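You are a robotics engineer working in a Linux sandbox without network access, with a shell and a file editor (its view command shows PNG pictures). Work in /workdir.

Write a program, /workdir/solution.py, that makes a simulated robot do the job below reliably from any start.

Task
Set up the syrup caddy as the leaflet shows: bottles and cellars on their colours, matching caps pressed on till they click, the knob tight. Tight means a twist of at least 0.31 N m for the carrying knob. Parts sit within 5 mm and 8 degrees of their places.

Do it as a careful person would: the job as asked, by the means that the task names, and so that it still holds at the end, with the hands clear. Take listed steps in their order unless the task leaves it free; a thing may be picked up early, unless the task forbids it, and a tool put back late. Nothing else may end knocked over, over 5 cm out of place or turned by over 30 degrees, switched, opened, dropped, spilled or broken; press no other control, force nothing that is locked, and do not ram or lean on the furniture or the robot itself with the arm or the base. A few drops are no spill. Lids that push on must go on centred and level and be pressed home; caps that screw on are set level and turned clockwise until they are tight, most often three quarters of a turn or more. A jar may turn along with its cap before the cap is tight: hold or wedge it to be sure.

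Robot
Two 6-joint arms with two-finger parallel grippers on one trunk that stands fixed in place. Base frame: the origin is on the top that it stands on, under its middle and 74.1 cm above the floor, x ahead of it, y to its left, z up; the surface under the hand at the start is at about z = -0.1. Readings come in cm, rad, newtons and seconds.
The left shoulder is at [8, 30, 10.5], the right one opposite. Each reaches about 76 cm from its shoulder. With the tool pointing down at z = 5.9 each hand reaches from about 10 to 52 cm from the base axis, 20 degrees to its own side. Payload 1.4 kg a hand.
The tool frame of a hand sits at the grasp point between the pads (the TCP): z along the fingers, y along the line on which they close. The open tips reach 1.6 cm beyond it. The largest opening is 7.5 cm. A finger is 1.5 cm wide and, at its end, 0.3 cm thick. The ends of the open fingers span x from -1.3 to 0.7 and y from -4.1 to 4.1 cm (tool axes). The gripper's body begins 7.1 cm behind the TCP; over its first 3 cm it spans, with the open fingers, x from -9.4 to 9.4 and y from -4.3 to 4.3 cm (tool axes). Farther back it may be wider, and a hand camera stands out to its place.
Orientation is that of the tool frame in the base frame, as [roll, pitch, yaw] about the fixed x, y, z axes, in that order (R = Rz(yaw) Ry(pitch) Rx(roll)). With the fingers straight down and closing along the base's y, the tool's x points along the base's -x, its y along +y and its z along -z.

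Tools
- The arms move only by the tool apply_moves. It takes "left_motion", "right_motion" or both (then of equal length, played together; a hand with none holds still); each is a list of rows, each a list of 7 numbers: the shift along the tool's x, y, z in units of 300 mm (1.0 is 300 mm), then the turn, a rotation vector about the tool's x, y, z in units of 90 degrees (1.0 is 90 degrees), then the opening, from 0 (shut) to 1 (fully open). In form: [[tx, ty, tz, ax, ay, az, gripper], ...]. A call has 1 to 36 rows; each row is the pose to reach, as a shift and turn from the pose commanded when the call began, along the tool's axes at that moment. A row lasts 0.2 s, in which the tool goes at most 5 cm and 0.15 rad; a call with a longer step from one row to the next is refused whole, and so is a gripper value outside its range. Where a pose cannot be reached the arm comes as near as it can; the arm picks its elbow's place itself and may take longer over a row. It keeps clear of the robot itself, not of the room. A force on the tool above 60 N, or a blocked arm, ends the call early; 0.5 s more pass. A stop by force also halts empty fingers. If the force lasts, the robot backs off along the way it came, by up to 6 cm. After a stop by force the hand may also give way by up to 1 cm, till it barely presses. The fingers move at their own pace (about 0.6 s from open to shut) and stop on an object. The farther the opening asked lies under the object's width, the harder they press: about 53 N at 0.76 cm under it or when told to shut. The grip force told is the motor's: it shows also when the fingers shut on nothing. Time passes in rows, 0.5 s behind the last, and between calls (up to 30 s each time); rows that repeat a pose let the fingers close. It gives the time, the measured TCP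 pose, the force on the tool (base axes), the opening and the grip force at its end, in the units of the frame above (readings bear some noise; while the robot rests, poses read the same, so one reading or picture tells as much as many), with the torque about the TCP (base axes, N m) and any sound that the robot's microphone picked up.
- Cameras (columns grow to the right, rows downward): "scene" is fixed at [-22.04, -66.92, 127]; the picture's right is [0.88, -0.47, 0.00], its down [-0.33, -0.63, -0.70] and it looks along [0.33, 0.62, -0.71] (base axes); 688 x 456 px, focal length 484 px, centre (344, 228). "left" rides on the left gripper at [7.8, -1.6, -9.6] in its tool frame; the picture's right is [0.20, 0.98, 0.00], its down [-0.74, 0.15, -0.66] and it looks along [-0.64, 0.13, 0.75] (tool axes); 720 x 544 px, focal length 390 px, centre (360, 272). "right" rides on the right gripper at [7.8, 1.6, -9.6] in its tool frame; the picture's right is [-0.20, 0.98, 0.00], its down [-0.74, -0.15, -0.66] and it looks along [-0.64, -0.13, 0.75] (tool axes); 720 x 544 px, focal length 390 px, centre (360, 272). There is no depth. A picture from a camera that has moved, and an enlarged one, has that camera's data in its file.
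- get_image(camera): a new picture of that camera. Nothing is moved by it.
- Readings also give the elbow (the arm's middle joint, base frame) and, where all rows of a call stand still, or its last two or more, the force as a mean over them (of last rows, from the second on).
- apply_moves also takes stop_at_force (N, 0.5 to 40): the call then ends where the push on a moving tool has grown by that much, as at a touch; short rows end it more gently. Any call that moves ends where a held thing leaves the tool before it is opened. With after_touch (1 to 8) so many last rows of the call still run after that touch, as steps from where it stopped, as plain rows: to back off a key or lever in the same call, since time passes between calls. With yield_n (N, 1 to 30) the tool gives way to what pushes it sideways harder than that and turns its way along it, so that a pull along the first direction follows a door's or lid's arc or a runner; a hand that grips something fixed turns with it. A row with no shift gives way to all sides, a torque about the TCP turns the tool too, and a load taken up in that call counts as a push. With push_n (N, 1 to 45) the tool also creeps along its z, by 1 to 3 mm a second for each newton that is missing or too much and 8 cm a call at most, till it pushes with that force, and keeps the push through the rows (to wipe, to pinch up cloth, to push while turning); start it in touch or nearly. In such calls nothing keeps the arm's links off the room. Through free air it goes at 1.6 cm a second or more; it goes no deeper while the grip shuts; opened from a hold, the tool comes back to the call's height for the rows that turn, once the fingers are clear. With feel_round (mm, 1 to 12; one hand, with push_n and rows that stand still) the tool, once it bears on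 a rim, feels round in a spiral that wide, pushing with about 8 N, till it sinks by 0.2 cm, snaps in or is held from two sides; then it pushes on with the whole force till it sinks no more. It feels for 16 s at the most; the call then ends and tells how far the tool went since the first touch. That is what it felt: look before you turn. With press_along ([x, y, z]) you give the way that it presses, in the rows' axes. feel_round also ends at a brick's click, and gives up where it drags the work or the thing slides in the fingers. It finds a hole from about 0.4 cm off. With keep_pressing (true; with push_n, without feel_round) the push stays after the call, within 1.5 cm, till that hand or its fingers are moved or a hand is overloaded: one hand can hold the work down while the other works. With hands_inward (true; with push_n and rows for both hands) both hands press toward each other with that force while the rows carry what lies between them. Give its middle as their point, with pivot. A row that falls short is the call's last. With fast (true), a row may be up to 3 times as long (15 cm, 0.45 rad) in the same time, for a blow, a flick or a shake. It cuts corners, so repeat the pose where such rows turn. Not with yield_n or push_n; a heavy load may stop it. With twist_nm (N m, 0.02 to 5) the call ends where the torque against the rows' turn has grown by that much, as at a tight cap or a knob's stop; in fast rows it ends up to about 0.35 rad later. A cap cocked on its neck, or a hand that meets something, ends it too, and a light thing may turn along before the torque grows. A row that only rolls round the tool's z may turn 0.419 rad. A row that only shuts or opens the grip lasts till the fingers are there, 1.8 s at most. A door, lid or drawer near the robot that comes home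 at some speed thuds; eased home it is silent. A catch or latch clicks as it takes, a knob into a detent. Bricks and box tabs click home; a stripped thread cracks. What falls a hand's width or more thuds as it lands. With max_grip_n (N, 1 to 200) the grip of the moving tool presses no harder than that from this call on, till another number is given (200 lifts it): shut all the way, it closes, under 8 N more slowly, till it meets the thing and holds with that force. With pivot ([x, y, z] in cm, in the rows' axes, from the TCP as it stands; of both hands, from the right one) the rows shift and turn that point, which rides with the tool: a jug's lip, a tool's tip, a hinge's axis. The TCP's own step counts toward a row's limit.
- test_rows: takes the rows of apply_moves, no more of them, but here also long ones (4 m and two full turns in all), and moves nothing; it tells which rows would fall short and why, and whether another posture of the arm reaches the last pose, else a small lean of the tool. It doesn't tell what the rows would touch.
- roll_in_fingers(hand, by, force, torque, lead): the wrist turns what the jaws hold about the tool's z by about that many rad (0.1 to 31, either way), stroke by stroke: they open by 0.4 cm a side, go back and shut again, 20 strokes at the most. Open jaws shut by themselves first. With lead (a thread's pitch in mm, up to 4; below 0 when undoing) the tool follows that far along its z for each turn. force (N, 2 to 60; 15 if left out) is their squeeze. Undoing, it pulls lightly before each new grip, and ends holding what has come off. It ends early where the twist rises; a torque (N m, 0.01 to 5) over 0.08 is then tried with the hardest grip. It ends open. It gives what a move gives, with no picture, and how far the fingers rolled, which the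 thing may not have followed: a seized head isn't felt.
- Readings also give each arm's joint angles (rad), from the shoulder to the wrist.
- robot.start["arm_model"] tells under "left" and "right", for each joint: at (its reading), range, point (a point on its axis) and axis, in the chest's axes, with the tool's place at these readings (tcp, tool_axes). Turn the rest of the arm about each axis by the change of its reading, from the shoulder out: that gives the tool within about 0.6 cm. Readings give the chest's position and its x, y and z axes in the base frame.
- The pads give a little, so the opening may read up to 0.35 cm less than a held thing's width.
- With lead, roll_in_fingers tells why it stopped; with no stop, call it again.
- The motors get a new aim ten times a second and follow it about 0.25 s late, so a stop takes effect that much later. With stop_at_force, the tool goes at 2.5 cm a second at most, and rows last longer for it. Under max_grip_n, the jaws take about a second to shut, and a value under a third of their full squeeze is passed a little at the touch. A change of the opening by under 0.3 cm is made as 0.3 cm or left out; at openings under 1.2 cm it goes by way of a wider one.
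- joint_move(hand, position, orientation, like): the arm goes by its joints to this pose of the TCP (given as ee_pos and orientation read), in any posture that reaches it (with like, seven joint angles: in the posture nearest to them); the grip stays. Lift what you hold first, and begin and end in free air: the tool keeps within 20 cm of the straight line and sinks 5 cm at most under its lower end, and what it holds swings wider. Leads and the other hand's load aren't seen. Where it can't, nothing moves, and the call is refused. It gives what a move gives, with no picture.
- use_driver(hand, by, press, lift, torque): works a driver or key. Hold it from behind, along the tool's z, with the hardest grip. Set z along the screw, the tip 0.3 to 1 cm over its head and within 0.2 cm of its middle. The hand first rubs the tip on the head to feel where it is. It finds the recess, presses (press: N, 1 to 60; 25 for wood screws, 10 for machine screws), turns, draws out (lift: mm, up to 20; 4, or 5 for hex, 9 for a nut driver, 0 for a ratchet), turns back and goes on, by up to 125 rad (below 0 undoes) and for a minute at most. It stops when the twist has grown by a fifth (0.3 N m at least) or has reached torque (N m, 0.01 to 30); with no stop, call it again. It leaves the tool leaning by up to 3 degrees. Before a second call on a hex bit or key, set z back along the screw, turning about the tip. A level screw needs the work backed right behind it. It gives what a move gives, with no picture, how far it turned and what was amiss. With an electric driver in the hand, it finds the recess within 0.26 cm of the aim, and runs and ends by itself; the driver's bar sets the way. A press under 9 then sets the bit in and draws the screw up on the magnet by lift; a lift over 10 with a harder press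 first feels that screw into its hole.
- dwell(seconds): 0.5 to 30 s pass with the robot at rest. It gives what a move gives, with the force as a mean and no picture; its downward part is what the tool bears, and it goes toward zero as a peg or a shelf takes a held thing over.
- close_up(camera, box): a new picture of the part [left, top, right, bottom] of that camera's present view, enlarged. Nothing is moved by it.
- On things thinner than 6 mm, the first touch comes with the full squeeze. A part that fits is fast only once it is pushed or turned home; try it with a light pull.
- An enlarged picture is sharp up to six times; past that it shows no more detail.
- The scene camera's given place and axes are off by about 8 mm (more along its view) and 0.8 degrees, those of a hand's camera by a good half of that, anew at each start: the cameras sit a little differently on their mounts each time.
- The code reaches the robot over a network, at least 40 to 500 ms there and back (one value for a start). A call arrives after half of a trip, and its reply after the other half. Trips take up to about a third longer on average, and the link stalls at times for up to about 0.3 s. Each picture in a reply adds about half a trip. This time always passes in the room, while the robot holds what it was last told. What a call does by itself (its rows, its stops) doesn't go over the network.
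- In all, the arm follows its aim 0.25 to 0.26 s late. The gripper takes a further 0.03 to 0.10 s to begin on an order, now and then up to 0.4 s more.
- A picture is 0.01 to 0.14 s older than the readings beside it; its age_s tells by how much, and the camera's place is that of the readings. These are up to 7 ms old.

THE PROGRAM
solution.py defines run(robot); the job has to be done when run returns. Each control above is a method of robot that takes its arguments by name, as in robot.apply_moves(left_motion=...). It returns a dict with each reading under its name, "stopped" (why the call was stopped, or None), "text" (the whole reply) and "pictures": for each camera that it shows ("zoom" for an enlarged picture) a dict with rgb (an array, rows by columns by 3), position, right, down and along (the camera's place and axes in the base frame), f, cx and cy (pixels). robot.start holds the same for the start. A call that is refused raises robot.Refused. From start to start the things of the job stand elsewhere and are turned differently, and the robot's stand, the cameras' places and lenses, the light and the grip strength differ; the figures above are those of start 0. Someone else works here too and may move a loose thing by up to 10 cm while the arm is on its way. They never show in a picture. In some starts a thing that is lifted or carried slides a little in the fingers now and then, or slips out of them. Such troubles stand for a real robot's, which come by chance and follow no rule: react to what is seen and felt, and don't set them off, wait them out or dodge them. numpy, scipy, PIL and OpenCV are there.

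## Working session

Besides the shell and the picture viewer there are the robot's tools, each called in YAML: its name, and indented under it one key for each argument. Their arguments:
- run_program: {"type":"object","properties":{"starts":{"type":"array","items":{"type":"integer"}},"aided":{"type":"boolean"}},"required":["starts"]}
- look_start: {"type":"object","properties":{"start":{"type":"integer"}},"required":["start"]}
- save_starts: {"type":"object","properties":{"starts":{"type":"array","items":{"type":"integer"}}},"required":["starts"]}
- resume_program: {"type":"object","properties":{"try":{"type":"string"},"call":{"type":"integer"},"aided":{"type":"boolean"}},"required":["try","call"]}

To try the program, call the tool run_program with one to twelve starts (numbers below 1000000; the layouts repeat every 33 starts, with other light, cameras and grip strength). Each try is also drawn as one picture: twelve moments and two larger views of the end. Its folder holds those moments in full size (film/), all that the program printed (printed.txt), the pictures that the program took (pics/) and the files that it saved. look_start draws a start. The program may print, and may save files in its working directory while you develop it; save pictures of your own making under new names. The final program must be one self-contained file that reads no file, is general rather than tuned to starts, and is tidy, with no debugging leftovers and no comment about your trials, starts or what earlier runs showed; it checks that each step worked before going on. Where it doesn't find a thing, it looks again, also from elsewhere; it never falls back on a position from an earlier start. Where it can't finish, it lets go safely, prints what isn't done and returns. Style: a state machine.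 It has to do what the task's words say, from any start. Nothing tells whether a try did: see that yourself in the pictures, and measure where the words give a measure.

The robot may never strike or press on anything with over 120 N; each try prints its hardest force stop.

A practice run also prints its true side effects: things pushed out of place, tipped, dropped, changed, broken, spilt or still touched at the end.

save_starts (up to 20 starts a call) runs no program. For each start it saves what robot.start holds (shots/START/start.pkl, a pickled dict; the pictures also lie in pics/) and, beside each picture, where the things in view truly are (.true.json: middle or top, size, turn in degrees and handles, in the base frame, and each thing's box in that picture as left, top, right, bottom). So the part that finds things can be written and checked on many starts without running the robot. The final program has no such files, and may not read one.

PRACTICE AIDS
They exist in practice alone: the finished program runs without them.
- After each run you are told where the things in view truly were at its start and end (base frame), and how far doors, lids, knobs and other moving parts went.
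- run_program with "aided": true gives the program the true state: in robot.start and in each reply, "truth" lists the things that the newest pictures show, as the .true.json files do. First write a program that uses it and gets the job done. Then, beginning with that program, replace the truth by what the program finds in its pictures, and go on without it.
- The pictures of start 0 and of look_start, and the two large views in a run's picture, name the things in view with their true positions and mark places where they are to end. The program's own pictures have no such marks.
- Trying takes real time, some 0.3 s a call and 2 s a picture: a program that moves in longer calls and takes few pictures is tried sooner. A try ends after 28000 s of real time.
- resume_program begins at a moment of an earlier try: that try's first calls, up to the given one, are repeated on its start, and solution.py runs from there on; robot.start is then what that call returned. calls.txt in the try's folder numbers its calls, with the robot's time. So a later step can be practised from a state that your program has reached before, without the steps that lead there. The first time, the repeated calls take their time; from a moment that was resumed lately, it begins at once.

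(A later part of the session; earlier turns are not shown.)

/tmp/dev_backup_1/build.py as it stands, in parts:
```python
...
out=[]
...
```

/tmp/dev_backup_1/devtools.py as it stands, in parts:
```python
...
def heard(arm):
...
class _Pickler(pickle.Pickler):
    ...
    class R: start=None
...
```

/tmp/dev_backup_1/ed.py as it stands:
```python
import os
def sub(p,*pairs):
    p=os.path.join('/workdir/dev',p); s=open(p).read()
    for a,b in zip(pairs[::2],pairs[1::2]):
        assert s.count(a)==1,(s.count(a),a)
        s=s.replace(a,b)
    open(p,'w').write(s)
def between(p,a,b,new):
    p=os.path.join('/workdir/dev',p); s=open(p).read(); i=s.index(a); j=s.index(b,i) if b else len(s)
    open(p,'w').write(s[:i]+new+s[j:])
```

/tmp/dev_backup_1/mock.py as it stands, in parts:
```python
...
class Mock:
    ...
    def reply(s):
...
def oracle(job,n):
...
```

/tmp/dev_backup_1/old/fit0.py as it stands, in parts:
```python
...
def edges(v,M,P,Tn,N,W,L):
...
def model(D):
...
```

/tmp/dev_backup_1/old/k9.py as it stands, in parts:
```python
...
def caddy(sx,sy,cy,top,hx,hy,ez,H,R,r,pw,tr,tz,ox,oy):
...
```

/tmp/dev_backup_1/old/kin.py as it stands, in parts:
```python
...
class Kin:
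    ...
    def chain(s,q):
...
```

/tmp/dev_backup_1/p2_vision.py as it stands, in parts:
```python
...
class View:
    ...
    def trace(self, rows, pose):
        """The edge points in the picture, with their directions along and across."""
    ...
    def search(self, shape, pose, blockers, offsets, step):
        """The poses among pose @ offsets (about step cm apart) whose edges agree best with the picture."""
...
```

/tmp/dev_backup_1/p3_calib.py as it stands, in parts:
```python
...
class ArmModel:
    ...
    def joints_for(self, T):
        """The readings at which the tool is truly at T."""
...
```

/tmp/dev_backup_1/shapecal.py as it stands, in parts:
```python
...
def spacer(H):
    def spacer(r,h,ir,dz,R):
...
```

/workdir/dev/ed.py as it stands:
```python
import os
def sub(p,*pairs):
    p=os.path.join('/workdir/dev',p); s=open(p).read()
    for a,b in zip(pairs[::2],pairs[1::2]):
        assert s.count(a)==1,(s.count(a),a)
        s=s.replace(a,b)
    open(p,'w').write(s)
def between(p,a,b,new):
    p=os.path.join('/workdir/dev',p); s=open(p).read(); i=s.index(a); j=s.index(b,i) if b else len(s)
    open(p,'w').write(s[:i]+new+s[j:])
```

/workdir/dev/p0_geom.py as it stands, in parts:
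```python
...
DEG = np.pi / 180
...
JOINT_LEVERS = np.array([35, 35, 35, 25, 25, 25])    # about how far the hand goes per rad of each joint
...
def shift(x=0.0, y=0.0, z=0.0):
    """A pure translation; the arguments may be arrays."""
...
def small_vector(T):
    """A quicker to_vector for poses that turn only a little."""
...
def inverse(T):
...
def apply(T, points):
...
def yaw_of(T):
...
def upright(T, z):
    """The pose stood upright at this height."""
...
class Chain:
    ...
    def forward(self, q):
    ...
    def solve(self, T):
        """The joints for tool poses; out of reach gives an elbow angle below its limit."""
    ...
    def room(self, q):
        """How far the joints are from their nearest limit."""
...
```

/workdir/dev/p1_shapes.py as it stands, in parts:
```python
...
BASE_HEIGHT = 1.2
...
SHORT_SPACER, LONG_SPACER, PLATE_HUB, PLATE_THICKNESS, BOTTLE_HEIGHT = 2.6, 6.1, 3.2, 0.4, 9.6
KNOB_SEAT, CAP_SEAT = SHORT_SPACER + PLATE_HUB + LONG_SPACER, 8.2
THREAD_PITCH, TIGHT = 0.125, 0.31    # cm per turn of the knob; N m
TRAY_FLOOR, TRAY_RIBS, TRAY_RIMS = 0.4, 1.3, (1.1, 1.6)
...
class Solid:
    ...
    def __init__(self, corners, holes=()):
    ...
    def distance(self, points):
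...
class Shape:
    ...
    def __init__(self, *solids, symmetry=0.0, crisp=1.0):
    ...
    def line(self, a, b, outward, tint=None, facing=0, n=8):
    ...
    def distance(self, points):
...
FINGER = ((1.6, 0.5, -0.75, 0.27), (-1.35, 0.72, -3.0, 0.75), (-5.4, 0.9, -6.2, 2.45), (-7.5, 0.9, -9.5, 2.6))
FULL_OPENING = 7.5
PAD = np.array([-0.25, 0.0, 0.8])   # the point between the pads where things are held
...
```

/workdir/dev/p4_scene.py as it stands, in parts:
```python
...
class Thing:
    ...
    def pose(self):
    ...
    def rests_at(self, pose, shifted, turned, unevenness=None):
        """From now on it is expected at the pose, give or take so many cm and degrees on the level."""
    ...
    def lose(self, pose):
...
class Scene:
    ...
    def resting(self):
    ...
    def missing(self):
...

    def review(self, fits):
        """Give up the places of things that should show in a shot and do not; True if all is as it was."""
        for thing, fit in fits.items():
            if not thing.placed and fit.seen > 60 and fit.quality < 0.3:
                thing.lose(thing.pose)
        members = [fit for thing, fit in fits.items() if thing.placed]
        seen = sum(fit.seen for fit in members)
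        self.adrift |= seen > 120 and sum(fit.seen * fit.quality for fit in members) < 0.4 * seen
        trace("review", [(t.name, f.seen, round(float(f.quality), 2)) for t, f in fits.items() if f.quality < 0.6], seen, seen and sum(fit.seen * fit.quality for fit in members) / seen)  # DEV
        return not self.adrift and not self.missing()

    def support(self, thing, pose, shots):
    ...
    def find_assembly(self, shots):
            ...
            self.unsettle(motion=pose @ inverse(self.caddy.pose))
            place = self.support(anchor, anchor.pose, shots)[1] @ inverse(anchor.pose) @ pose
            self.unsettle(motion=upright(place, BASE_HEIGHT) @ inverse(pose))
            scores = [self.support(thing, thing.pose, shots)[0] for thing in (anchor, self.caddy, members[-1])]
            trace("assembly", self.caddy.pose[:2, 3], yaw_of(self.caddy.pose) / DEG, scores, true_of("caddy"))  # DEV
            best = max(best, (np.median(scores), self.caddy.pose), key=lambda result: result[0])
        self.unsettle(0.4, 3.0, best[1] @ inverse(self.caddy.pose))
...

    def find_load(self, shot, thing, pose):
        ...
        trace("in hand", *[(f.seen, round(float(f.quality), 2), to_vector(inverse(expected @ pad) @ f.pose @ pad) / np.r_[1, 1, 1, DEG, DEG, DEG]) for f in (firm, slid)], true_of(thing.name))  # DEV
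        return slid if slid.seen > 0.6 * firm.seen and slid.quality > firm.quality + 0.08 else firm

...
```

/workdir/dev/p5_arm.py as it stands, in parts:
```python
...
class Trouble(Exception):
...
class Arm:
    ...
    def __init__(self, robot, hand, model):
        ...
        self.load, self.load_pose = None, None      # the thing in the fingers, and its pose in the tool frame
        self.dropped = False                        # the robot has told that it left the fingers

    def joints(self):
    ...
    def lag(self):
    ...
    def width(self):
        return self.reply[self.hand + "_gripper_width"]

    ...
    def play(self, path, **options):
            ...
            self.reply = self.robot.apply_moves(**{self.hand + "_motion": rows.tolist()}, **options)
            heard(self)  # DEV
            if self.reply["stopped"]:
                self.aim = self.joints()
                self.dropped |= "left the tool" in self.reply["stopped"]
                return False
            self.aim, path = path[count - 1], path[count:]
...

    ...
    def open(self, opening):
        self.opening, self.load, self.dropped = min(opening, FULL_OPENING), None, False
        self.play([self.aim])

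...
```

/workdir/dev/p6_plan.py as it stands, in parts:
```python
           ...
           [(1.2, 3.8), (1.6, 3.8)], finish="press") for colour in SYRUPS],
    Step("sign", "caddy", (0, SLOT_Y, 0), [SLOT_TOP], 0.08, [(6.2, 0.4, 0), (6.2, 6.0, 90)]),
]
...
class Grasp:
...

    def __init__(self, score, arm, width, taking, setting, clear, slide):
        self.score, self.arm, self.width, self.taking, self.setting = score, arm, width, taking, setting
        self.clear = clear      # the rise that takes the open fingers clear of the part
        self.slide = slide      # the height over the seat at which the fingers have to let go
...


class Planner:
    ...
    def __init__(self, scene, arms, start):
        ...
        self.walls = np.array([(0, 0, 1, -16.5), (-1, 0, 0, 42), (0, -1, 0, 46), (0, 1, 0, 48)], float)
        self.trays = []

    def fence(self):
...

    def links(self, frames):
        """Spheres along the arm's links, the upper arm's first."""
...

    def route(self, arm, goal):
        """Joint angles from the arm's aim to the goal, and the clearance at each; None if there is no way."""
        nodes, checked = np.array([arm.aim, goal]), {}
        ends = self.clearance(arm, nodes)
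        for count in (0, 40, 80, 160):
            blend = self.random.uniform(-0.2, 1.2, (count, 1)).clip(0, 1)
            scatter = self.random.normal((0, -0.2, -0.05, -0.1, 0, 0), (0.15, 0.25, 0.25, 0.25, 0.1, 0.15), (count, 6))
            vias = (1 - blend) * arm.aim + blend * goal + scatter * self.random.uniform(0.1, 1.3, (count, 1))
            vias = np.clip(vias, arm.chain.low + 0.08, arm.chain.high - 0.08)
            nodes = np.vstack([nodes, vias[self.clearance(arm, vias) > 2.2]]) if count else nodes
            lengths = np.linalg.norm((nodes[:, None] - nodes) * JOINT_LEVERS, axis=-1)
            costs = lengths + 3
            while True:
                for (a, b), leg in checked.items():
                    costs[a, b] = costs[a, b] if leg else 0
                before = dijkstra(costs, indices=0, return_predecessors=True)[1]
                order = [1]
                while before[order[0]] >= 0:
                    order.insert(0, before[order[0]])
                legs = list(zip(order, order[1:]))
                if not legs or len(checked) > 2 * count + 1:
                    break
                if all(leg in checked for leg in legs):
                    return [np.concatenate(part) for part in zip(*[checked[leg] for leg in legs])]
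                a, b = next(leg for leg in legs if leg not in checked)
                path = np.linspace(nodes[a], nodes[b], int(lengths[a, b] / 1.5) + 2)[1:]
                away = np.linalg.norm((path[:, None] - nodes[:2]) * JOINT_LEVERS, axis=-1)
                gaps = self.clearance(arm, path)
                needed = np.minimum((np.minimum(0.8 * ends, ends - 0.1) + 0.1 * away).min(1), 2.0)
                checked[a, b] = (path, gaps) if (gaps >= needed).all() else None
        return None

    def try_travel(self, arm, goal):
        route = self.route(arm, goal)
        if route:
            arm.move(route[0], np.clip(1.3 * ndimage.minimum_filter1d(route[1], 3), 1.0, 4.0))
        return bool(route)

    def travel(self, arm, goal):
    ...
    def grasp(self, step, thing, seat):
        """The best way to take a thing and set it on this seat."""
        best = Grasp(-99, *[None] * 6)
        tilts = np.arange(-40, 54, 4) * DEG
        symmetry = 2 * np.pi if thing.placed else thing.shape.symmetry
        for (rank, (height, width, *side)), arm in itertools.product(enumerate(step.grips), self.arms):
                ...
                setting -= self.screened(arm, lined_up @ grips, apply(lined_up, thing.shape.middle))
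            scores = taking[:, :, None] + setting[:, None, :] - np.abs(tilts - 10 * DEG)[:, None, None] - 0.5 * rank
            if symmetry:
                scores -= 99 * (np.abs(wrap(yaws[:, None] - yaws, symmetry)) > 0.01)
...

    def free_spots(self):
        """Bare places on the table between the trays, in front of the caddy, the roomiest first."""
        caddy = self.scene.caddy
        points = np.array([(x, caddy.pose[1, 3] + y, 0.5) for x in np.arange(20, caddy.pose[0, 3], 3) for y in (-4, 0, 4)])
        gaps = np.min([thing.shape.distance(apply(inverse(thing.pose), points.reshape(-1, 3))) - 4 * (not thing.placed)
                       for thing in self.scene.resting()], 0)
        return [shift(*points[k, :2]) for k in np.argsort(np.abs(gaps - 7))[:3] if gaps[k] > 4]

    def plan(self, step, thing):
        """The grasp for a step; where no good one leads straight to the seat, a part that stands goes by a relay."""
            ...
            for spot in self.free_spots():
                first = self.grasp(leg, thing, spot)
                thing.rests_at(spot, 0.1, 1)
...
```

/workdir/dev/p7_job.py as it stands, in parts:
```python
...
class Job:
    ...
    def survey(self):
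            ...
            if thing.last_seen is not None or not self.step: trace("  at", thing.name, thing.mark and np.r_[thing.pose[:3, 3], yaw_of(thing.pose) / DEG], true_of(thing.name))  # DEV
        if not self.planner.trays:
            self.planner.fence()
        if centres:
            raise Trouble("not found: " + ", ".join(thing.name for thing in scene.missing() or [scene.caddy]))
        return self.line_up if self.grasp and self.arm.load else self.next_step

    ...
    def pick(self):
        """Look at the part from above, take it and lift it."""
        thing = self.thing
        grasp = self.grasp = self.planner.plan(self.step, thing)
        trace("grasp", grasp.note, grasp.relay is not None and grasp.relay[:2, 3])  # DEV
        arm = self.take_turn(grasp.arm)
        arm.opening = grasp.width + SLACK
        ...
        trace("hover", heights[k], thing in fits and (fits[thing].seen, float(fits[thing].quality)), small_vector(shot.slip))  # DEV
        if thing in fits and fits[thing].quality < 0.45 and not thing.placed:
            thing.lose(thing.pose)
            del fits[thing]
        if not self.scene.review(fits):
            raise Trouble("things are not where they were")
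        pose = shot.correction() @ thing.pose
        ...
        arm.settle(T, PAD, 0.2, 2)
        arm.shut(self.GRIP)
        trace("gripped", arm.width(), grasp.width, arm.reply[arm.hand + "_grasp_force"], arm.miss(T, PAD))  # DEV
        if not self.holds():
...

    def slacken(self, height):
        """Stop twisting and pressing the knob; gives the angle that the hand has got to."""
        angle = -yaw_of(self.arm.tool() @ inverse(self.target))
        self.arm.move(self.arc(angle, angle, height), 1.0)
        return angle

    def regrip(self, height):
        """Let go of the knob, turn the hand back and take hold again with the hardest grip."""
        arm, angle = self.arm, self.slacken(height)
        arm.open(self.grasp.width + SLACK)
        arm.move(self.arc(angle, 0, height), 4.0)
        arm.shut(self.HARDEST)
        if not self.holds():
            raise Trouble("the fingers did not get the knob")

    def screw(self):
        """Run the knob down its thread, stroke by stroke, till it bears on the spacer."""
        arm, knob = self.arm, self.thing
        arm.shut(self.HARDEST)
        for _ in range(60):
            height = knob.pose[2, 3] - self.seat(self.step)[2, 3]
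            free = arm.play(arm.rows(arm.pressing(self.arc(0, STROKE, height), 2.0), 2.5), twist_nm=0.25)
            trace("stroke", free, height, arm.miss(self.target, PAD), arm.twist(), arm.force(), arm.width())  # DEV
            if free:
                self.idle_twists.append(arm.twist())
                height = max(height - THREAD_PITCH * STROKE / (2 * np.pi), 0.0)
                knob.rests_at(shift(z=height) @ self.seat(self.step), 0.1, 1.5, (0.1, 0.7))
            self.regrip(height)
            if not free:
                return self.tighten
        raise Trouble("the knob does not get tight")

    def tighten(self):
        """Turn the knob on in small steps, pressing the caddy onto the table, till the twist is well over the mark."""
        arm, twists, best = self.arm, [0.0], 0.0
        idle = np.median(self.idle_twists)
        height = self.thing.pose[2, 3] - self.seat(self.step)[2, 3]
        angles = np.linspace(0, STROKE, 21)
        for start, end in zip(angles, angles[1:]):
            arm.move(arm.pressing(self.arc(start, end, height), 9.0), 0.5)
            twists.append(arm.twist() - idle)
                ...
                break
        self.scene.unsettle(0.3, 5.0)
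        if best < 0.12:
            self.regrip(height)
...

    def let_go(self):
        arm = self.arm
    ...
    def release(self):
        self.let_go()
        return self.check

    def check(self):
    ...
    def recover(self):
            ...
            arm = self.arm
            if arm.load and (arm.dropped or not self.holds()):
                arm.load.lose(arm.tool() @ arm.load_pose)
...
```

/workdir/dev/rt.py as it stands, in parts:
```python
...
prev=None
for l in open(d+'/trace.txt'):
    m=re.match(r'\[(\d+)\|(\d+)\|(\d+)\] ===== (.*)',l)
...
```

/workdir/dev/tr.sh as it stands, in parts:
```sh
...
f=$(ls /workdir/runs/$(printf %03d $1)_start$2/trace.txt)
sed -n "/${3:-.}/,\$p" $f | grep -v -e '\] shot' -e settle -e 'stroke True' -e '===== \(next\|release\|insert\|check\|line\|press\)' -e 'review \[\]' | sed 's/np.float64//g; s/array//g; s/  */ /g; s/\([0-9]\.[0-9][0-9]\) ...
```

```bash
cd /workdir/dev; python - <<'EOF'
from ed import *
sub('p1_shapes.py','LONG_SPACER, 8.2','LONG_SPACER, 8.4')
sub('p4_scene.py','''        """Give up the places of things that should show in a shot and do not; True if all is as it was."""
        for thing, fit in fits.items():
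            if not thing.placed and fit.seen > 60 and fit.quality < 0.3:
                thing.lose(thing.pose)
''','''        """Give up the places of things that should show in a shot and do not; True if all is as it was."""
        lost = [thing for thing, fit in fits.items() if not thing.placed
                and (fit.quality < 0.45 if thing is wanted else fit.quality < 0.3 and fit.seen > 60)]
        for thing in lost:
            thing.lose(thing.pose)
''','def review(self, fits):','def review(self, fits, wanted=None):','return not self.adrift and not self.missing()','return not self.adrift and not lost',
'slid.quality > firm.quality + 0.08 else','slid.quality > max(firm.quality + 0.08, self.GOOD) else',
'''            place = self.support(anchor, anchor.pose, shots)[1] @ inverse(anchor.pose) @ pose
            self.unsettle(motion=upright(place, BASE_HEIGHT) @ inverse(pose))
''','''            for _ in range(2):
                place = self.support(anchor, anchor.pose, shots)[1] @ inverse(anchor.pose) @ self.caddy.pose
                self.unsettle(motion=upright(place, BASE_HEIGHT) @ inverse(self.caddy.pose))
''','np.median(scores)','np.mean(scores)')
sub('p5_arm.py','''        self.dropped = False                        # the robot has told that it left the fingers
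''','''        self.news = ""                              # all that the robot has told since the last part was taken
''','''                self.dropped |= "left the tool" in self.reply["stopped"]
''','','self.opening, self.load, self.dropped = min(opening, FULL_OPENING), None, False','self.opening, self.load = min(opening, FULL_OPENING), None',
'''            heard(self)  # DEV
            if self.reply["stopped"]''','''            heard(self)  # DEV
            self.news += self.reply["text"]
            if self.reply["stopped"]''')
between('p6_plan.py','    def route(self','    def try_travel','''    def route(self, arm, goal):
        """Joint angles from the arm's aim to the goal, and the clearance at each; None if there is no way."""
        nodes, checked = np.array([arm.aim, goal]), {}
        ends = self.clearance(arm, nodes)
        ends = np.minimum(0.8 * ends, ends - 0.1)

        def free(path, gaps, berth):
            away = np.linalg.norm((path[:, None] - nodes[:2]) * JOINT_LEVERS, axis=-1)
            return (gaps >= np.minimum((ends + 0.02 * berth ** 2 * away).min(1), berth)).all()

        vias = np.vstack([arm.line(arm.model.tool(q), 0, 19)[4::4] for q in nodes])
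        for count, berth in ((25, 2.0), (50, 2.0), (100, 1.5), (200, 1.0)):
            vias = np.clip(vias, arm.chain.low + 0.08, arm.chain.high - 0.08)
            nodes = np.vstack([nodes, vias[self.clearance(arm, vias) > berth]])
            lengths = np.linalg.norm((nodes[:, None] - nodes) * JOINT_LEVERS, axis=-1)
            costs = lengths + 3
            for leg, result in checked.items():
                costs[leg] *= free(*result, berth)
            while len(checked) < 1.5 * count:
                before = dijkstra(costs, indices=0, return_predecessors=True)[1]
                order = [1]
                while before[order[0]] >= 0:
                    order.insert(0, before[order[0]])
                legs = list(zip(order, order[1:]))
                if not legs:
                    break
                leg = next((leg for leg in legs if leg not in checked), None)
                if leg is None:
                    return [np.concatenate(part) for part in zip(*[checked[leg] for leg in legs])]
                path = np.linspace(*nodes[list(leg)], int(lengths[leg] / 1.5) + 2)[1:]
                checked[leg] = path, self.clearance(arm, path)
                costs[leg] *= free(*checked[leg], berth)
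            blend = self.random.uniform(-0.2, 1.2, (count, 1)).clip(0, 1)
            scatter = self.random.normal((0, -0.2, -0.05, -0.1, 0, 0), (0.15, 0.25, 0.25, 0.25, 0.1, 0.15), (count, 6))
            vias = (1 - blend) * arm.aim + blend * goal + scatter * self.random.uniform(0.1, 1.3, (count, 1))
        return None

''')
sub('p6_plan.py','''            scores = taking[:, :, None] + setting[:, None, :] - np.abs(tilts - 10 * DEG)[:, None, None] - 0.5 * rank
''','''            scores = taking[:, :, None] + setting[:, None, :] - awkward[:, None, None] - 0.5 * rank
''','''        symmetry = 2 * np.pi if''','''        awkward = np.interp(tilts / DEG, (-40, -12, -4, 10, 52), (3.0, 1.5, 0.25, 0.0, 0.75))
        symmetry = 2 * np.pi if''',
'''    def __init__(self, score, arm, width, taking, setting, clear, slide):
        self.score, self.arm, self.width, self.taking, self.setting = score, arm, width, taking, setting
''','''    def __init__(self, score, arm=None, width=None, taking=None, setting=None, clear=None, slide=None):
        self.score, self.arm, self.width, self.taking, self.setting = score, arm, width, taking, setting
''','Grasp(-99, *[None] * 6)','Grasp(-99)',
'[(6.2, 0.4, 0), (6.2, 6.0, 90)]','[(6.2, 0.4, 0), (6.9, 0.4, 0), (6.2, 6.0, 90)]')
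between('p7_job.py','    def slacken(self','    def let_go','''    def slacken(self, height):
        """Stop twisting and pressing the knob; gives the angle that the hand has got to."""
        angle = -yaw_of(self.arm.tool() @ inverse(self.target))
        self.arm.move(self.arc(angle, angle, height), 1.0)
        return angle

    def regrip(self, angle, height):
        """Let go of the knob, turn the hand back from this angle and take hold again with the hardest grip."""
        self.arm.open(self.grasp.width + SLACK)
        self.arm.move(self.arc(angle, 0, height), 4.0)
        self.arm.shut(self.HARDEST)
        if not self.holds():
            raise Trouble("the fingers did not get the knob")

    def twist(self):
        """The twist on the knob, without what the joints' friction adds to it."""
        return self.arm.twist() - np.median(self.idle_twists)

    def screw(self):
        """Run the knob down its thread, stroke by stroke, and feel for the moment when it bears on the spacer."""
        arm, knob, seat = self.arm, self.thing, self.seat(self.step)
        height = knob.pose[2, 3] - seat[2, 3]
        arm.shut(self.HARDEST)
        for _ in range(48):
            angles = np.linspace(0, STROKE, 2 if height > 0.22 else 5)
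            for start, end in zip(angles, angles[1:]):
                arm.move(arm.pressing(self.arc(start, end, height), 2.0), 3.5)
                trace("stroke", self.twist() < 0.17, height, arm.miss(self.target, PAD), arm.twist(), arm.force(), arm.width())  # DEV
                if self.twist() > 0.17:
                    self.regrip(self.slacken(height), height)
                    return self.tighten
                self.idle_twists.append(arm.twist())
            height = max(height - THREAD_PITCH * STROKE / (2 * np.pi), 0.0)
            knob.rests_at(shift(z=height) @ seat, 0.1, 1.5, (0.1, 0.7))
            self.regrip(STROKE, height)
        raise Trouble("the knob does not get tight")

    def tighten(self):
        """Turn the knob on in small steps, pressing the caddy onto the table, till the twist is well over the mark."""
        arm, twists, best = self.arm, [0.0], 0.0
        height = self.thing.pose[2, 3] - self.seat(self.step)[2, 3]
        push = (9.0, 18.0, 3.0)[self.setbacks[self.step] % 3]
        angles = np.linspace(0, STROKE, 21)
        for start, end in zip(angles, angles[1:]):
            arm.move(arm.pressing(self.arc(start, end, height), push), 0.5)
            twists.append(self.twist())
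            trace("tighten", end / DEG, twists[-1], arm.miss(self.target, PAD), arm.force(), arm.lag()[3:] / DEG, arm.width())  # DEV
            best = max(best, np.mean(twists[-2:]))
            if best > TIGHT + 0.19 or len(twists) > 7 and sum(twists[-3:]) < sum(twists[-6:-3]) + 0.15:
                break
        self.scene.unsettle(0.3, 5.0)
        angle = self.slacken(height)
        if best < 0.12:
            self.regrip(angle, height)
            return self.screw
        if best < TIGHT + 0.07:
            raise Trouble("the knob took only %.2f N m" % best)
        print("The knob is tight: %.2f N m." % best)
        self.thing.fastened = True
        return self.release

    def bear_down(self, T):
        """Press straight down at this pose, harder and harder; True once the cap has clicked."""
        arm, posture = self.arm, self.arm.model.joints_for(T)
        for force in (12, 20, 27, 34, 42):
            arm.move(arm.pressing([posture], force), 0.5)
            trace("press", force, arm.miss(T, PAD), small_vector(arm.tool() @ inverse(T))[3:] / DEG, arm.force(), arm.width())  # DEV
            clicked = "snap" in arm.news or "click" in arm.news
            if clicked:
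                break
        arm.move([posture], 1.0)
        return clicked

    def press(self):
        """Press the cap home as it is held or, if the pads slide, with the fingertips on its top."""
        arm, cap = self.arm, self.thing
        arm.shut(self.HARDEST)
        cap.fastened = self.bear_down(self.target)
        if not cap.fastened:
            on_top = shift(z=1.75 - apply(self.grasp.taking, PAD)[2]) @ self.target @ shift(z=PAD[2] - FINGER[0][0])
            arm.open(self.grasp.width + SLACK)
            arm.move(arm.line(on_top, 0.8, 0.8), 1.0)
            arm.open(2.2)
            arm.settle(shift(z=0.3) @ on_top, PAD, 0.1, 2)
            cap.fastened = cap.placed = self.bear_down(on_top)
            arm.rise(0.8)
        if not cap.fastened:
            raise Trouble("the %s did not click" % cap.name)
        cap.rests_at(self.seat(self.step), 0.1, 1.5, (0.1, 0.7))
        return self.release

''')
sub('p7_job.py','''        if thing in fits and fits[thing].quality < 0.45 and not thing.placed:
            thing.lose(thing.pose)
            del fits[thing]
        if not self.scene.review(fits):
            raise Trouble("things''','''        if not self.scene.review(fits, thing):
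            raise Trouble("things''','''        arm.shut(self.GRIP)
        trace("gripped"''','''        arm.news = ""
        arm.shut(self.GRIP)
        trace("gripped"''','(arm.dropped or not','("left the tool" in arm.news or not',
'''        self.let_go()
        return self.check''','''        self.let_go()
        self.scene.unsettle()
        return self.check''')
sub('p7_job.py','''        self.scene.unsettle(0.3, 5.0)
''','','''        self.scene.unsettle()
        return self.check''','''        self.scene.unsettle(*((0.3, 5.0) if self.step.finish == "screw" else (0.1, 1.0)))
        return self.check''')
EOF
cat > t4.py <<'EOF'
from mock import *
import sys
builtins.trace=lambda *a: None
for n in map(int,sys.argv[1:]):
    r=Mock(n); j=Job(r); j.begin(); oracle(j,n); P=j.planner; P.fence(); out=[]; t0=time.time(); tr=0
    for st in STEPS:
        t=j.scene.things[st.name]; seat=j.scene.things[st.mate].pose@st.seat; tag=''.join(w[:2] for w in st.name.split())
        while t.mark:
            try: g=P.plan(st,t)
            except Trouble: out.append(tag+':NONE'); break
            a=g.arm; w=g.note.split(); s='%s:%s%s%s/%.1f'%(tag,a.hand[0].upper(),"'"*int(w[2]),w[6],-g.score)+('s%.0f'%g.slide if g.slide else '')+('RELAY' if g.relay is not None else '')
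            t1=time.time()
            try:
                P.park([b for b in j.arms if b is not a][0]); a.opening=g.width+SLACK; r.r[a.hand+'_gripper_width']=a.opening; a.reply=r.reply()
                T=t.pose@g.taking; P.travel(a,a.line(T,g.clear,0)[0]); a.move(a.line(T,g.clear,0),1); r.held[a.hand]=g.width; a.shut(20); a.load,a.load_pose,t.mark,t.held=t,inverse(g.taking),None,True
                a.rise(11); T=(seat if g.relay is None else g.relay)@g.setting; L=a.line(T,st.mouth+HOVER,g.slide); P.travel(a,L[0]); a.move(L,1)
                r.held[a.hand]=0; a.open(g.width+SLACK); a.rise(max(g.clear,st.mouth-g.slide if st.slide else 0))
            except Trouble as e: s+='!!%s'%(a.load is not None); a.load=None; r.held[a.hand]=0; a.rise(10)
            tr+=time.time()-t1
            if g.score<-1.3 or '!!' in s: out.append(s)
            if g.relay is None: break
            t.rests_at(g.relay,.1,1)
        t.rests_at(seat,.1,1); t.placed=True
    print(n,'%.0fs/%.0fs'%(time.time()-t0,tr),' '.join(out),flush=True)
EOF
cd /tmp/o; (OMP_NUM_THREADS=1 python /workdir/dev/t4.py 12 14 15 & OMP_NUM_THREADS=1 python /workdir/dev/t4.py 5 18 8; wait) 2>&1 | tail -30
```

```text
12 44s/4s shsp:R'16/1.8s6
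5 58s/6s rebo:L'12/0.6!!True
14 53s/3s whce:L'28/2.9 yebo:R'48/1.5 reca:L'20/1.4 yeca:NONE
18 53s/6s rebo:R'28/1.2!!True
15 42s/3s si:R'36/3.1
8 40s/4s si:R'32/1.6
```

```bash
cd /tmp/o; cat > /workdir/dev/t5.py <<'EOF'
from mock import *
import sys
builtins.trace=lambda *a: None
def setup(n,name):
    r=Mock(n); j=Job(r); j.begin(); oracle(j,n); P=j.planner; P.fence()
    for st in STEPS:
        t=j.scene.things[st.name]; seat=j.scene.things[st.mate].pose@st.seat
        if st.name==name: break
        t.rests_at(seat,.1,1); t.placed=True
    return r,j,P,st,t,seat
if __name__=='__main__':
  for n,name in ((5,'red bottle'),(18,'red bottle')):
    r,j,P,st,t,seat=setup(n,name); g=P.plan(st,t); a=g.arm; print(g.note,t.pose[:3,3],seat[:3,3],j.scene.caddy.pose[:3,3])
    T=t.pose@g.taking; a.aim=a.line(T,0,0)[0]; r.cmd[a.hand]=a.chain.forward(a.aim); r.held[a.hand]=g.width; a.shut(20); a.load,a.load_pose,t.mark,t.held=t,inverse(g.taking),None,True
    a.rise(11); goal=a.line(seat@g.setting,st.mouth+HOVER,0)[0]
    print(a.aim,goal,a.tool()[:3,3]); L=a.line(a.model.tool(goal),0,19); print(P.clearance(a,L),a.model.room(L)); print(P.clearance(a,np.linspace(a.aim,L[12],20)))
    print(P.route(a,goal) is not None)
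  r,j,P,st,t,seat=setup(14,'yellow cap'); print([s[:2,3] for s in P.free_spots()])
EOF
python /workdir/dev/t5.py
```

```text
left rank 1 score -0.62 tilt 12 take -0.00 set -0.08 slide 0.0 [32.3 45.4  0.4] [14.57 15.74  1.2 ] [20.9  13.39  1.2 ]
[ 0.52  0.15  1.3   1.48 -0.    0.02] [-0.99 -0.42  2.04  1.35 -0.11 -0.58] [31.94 45.2  21.23]
[1.   1.59 1.59 1.59 1.88 2.39 2.43 2.43 2.43 2.63 2.63 2.63 2.63 2.63 3.29 3.96 4.   4.   4.   4.   4.  ] [ 0.19  0.16  0.12  0.09  0.05  0.02 -0.02 -0.05 -0.09 -0.13 -0.16 -0.2  -0.24 -0.28 -0.32 -0.36 -0.41 -0.45 -0.51 -0.56 -0.63]
[ 4.    4.    4.    2.89  3.03  3.38  3.72  4.    4.    4.    4.    4.    3.94  2.67  1.13  0.06 -0.25  0.17  1.28  2.63]
False
right rank 1 score -1.20 tilt 28 take -0.01 set -0.37 slide 0.0 [47.9  2.7  0.4] [ 17.07 -27.2    1.2 ] [ 22.26 -22.89   1.2 ]
[ 0.65  0.87  0.51  1.26 -0.02 -0.03] [ 0.45 -0.86  2.23  1.36  0.26  0.54] [47.44  2.32 14.68]
[0.8  1.61 1.61 1.61 1.9  2.41 2.45 2.45 2.45 2.65 2.65 2.65 2.65 2.65 3.3  3.97 4.   4.   4.   4.   4.  ] [ 0.18  0.15  0.13  0.1   0.07  0.05  0.02 -0.01 -0.04 -0.06 -0.09 -0.12 -0.15 -0.18 -0.22 -0.25 -0.28 -0.32 -0.36 -0.4  -0.44]
[4.   4.   4.   4.   3.32 3.44 4.   4.   4.   4.   4.   4.   4.   3.95 2.21 1.95 1.57 1.06 1.04 2.65]
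False
[array([26.,  3.]), array([26., -1.]), array([26., -5.])]
```

```bash
cd /workdir/dev; python - <<'EOF'
from ed import *
between('p6_plan.py','''            blend = self.random''','''        return None

    def try_travel''','''            postures = arm.aim + self.random.uniform(-0.5, 1.5, (count, 1)).clip(0, 1) * (goal - arm.aim)
            nudges = shift(*self.random.normal((0, 0, 6), 6, (count, 3)).T * self.random.uniform(0.3, 1.3, count))
            vias = arm.chain.solve(nudges @ arm.chain.forward(postures)) + self.random.normal(0, 0.04, (count, 6))
''')
between('p6_plan.py','''        self.trays = []
''','''    def links(''','''        self.footprints = collections.defaultdict(list)     # where things have stood, by the rim of their tray
        self.trays, self.bare = [], []                      # the trays' outlines; spots where the table is bare

    def fence(self):
        """Keep to the room over the things: the leaflet stands behind them, and anything may lie beside them."""
        for thing in self.scene.resting():
            strayed = not thing.placed and thing.pose[2, 3] < TRAY_FLOOR / 2
            rim = None if thing.placed or strayed else thing.rim
            self.footprints[rim].extend(apply(thing.pose, thing.shape.corners)[:, :2])
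            self.bare += [thing.pose[:2, 3]] * int(strayed)
        everything = np.vstack(list(self.footprints.values()))
        behind = [np.r_[-x, -y, 0.36, 2.5 - offset] / 1.06 for x, y, offset in ConvexHull(everything).equations if x > 0.8]
        self.walls = np.array(behind + [(0, -1, 0, max(46, everything[:, 1].max() + 14)),
                                        (0, 1, 0, max(48, 16 - everything[:, 1].min()))])
        self.trays = [(ConvexHull(points).equations, rim) for rim, points in self.footprints.items() if rim]

    def off_trays(self, points):
        """How far the points lie outside the things of each tray."""
        return [(points[:, :2] @ edges[:, :2].T + edges[:, 2]).max(1) for edges, _ in self.trays]

    def ground(self, points):
        """How high the ground may be: a tray's floor among its things, its rim round them, cloths farther out."""
        heights = [np.interp(away, (0.1, 0.7, 5, 12), (TRAY_FLOOR, rim, rim, 5))
                   for away, (_, rim) in zip(self.off_trays(points), self.trays)]
        heights += [np.interp(np.linalg.norm(points[:, :2] - spot, axis=1), (4, 12), (0, 5)) for spot in self.bare]
        return np.min(heights, 0) if heights else 0.0

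''')
between('p6_plan.py','''    def free_spots(''','''    def plan(''','''    def free_spots(self):
        """Places on the bare table in front of the caddy, well away from the trays."""
        x, y = self.scene.caddy.pose[:2, 3]
        points = np.array(list(itertools.product(np.arange(20, max(x, 21), 3), y + np.arange(-4, 5, 4), [0.5])))
        gaps = np.min([thing.shape.distance(apply(inverse(thing.pose), points)) for thing in self.scene.resting()]
                      + [away - 4 for away in self.off_trays(points)], 0)
        return [shift(*points[k, :2]) for k in np.argsort(np.abs(gaps - 7))[:3] if gaps[k] > 4]

''')
sub('p6_plan.py','''                first = self.grasp(leg''','''                self.bare.append(spot[:2, 3])
                first = self.grasp(leg''')
sub('p7_job.py','''        if not self.planner.trays:
            self.planner.fence()
        if centres:
            raise Trouble("not found: " + ", ".join(thing.name for thing in scene.missing() or [scene.caddy]))
''','''        self.planner.fence()
        if scene.adrift:
            raise Trouble("the caddy was not found again")
''','''        thing = self.thing
        grasp = self.grasp''','''        thing = self.thing
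        if not thing.mark:
            raise Trouble("the %s was not found" % thing.name)
        grasp = self.grasp''')
EOF
cd /tmp/o; (OMP_NUM_THREADS=1 python /workdir/dev/t4.py 14 0 1 2 3 4 6 7 & OMP_NUM_THREADS=1 python /workdir/dev/t4.py 5 18 9 10 11 13 16 17 19; wait) 2>&1 | tail -30
```

```text
5 53s/4s 
14 64s/8s whce:L'28/2.9 blbo:L40/1.1!!True yebo:R'48/1.5 reca:L'20/1.4 yeca:L8/2.5RELAY
0 40s/3s 
18 51s/7s rebo:R'28/1.2!!True
1 39s/3s 
9 44s/3s shsp:R'20/1.8s6
2 39s/3s shsp:L12/1.4s6
10 50s/3s shsp:L'16/2.3s6
3 47s/3s shsp:R'28/2.0s6
11 48s/6s rebo:L'8/0.6!!True
4 56s/3s shsp:R'8/1.6s6
13 51s/4s shsp:R'16/1.6s6
6 36s/4s losp:L48/1.5
16 41s/5s 
7 60s/3s 
17 49s/4s 
19 38s/3s blbo:L'24/2.0
```

```bash
cd /workdir/dev; python - <<'EOF'
from ed import *
sub('p6_plan.py','((25, 2.0), (50, 2.0), (100, 1.5), (200, 1.0))','((40, 2.0), (160, 2.0), (400, 1.7), (800, 1.4), (900, 1.0))',
'costs = lengths + 3','costs = 3 + lengths + lengths ** 2 * len(nodes) / 2000   # among many nodes, short legs are the safer bet',
'while len(checked) < 1.5 * count:','while len(checked) < 15 + count / 3:',
'leg = next((leg for leg in legs if leg not in checked), None)','leg = max(set(legs) - set(checked), key=lambda leg: lengths[leg], default=None)')
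EOF
cat > t7.py <<'EOF'
from t5 import *
for n,name in ((5,'red bottle'),(18,'red bottle'),(11,'red bottle'),(14,'blue bottle')):
    r,j,P,st,t,seat=setup(n,name); g=P.plan(st,t); a=g.arm
    T=t.pose@g.taking; a.aim=a.line(T,0,0)[0]; r.cmd[a.hand]=a.chain.forward(a.aim); r.held[a.hand]=g.width; a.shut(20); a.load,a.load_pose,t.mark,t.held=t,inverse(g.taking),None,True
    a.rise(11); goal=a.line(seat@g.setting,st.mouth+HOVER,0)[0]; out=[]
    for k in range(8):
        t0=time.time(); R=P.route(a,goal); out.append('%s/%.1fs'%(R and len(R[0]),time.time()-t0))
    print(n,g.note,P.clearance(a,goal),out)
EOF
cd /tmp/o; python /workdir/dev/t7.py
```

```text
5 left rank 1 score -0.62 tilt 12 take -0.00 set -0.08 slide 0.0 0.9995808263401441 ['56/1.0s', '57/0.8s', '80/1.0s', '56/0.7s', '55/0.8s', '61/3.8s', '81/0.6s', '55/1.6s']
18 right rank 1 score -1.20 tilt 28 take -0.01 set -0.37 slide 0.0 0.7997910488348342 ['129/2.1s', '90/1.2s', '84/2.5s', '81/1.8s', '88/4.8s', '89/1.5s', '89/2.2s', '84/2.7s']
11 left rank 1 score -0.59 tilt 8 take -0.00 set -0.05 slide 0.0 0.8006848732013395 ['54/0.3s', '57/0.6s', '52/0.7s', '47/0.3s', '59/0.4s', '48/0.3s', '52/0.3s', '55/0.4s']
14 left rank 0 score -1.14 tilt 40 take -0.18 set -0.42 slide 0.0 1.001055428400965 ['53/0.6s', '58/1.2s', '54/1.3s', '58/2.9s', '54/2.6s', '53/0.7s', '53/2.2s', '57/1.2s']
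```

```bash
cd /workdir/dev; python build.py dev; cat > summ.py <<'EOF'
"""summ.py RUN : per-start digest of a batch"""
import sys,glob,re
for d in sorted(glob.glob('/workdir/runs/%03d_start*'%int(sys.argv[1])),key=lambda d:int(d.split('start')[-1])):
    L=[re.sub(r'  +',' ',l.rstrip()).replace('np.float64','').replace('array','') for l in open(d+'/trace.txt')]
    step=None; pecks={}; press={}; tight=[]; out=[]
    for l in L:
        m=re.search(r'===== (\w+) (.*)',l)
        if m: step=''.join(w[:2] for w in m.group(2).split())
        if '] peck' in l: pecks[step]=pecks.get(step,0)+1
        if '] press' in l: press.setdefault(step,[]).append(l.split()[2])
        if '] tighten' in l: tight.append(l.split()[3][1:] if l.split()[3][0]=='0' else '-')
        if 'TROUBLE' in l or 'Error' in l or ('heard' in l and 'snap' not in l): out.append('    '+step+' '+l[:190])
    print(d.split('/')[-1],L[-1].split()[0],'pecks',{k:v for k,v in pecks.items() if v>1},'press',[v[-1]+'*'*(len(v)>5) for v in press.values()],'tight',' '.join(tight[-16:]))
    n=int(sys.argv[2]) if len(sys.argv)>2 else 6
    for l in out[:n]: print(l)
    if len(out)>n: print('    ... %d more'%(len(out)-n))
EOF
```

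```text
2031 lines
```

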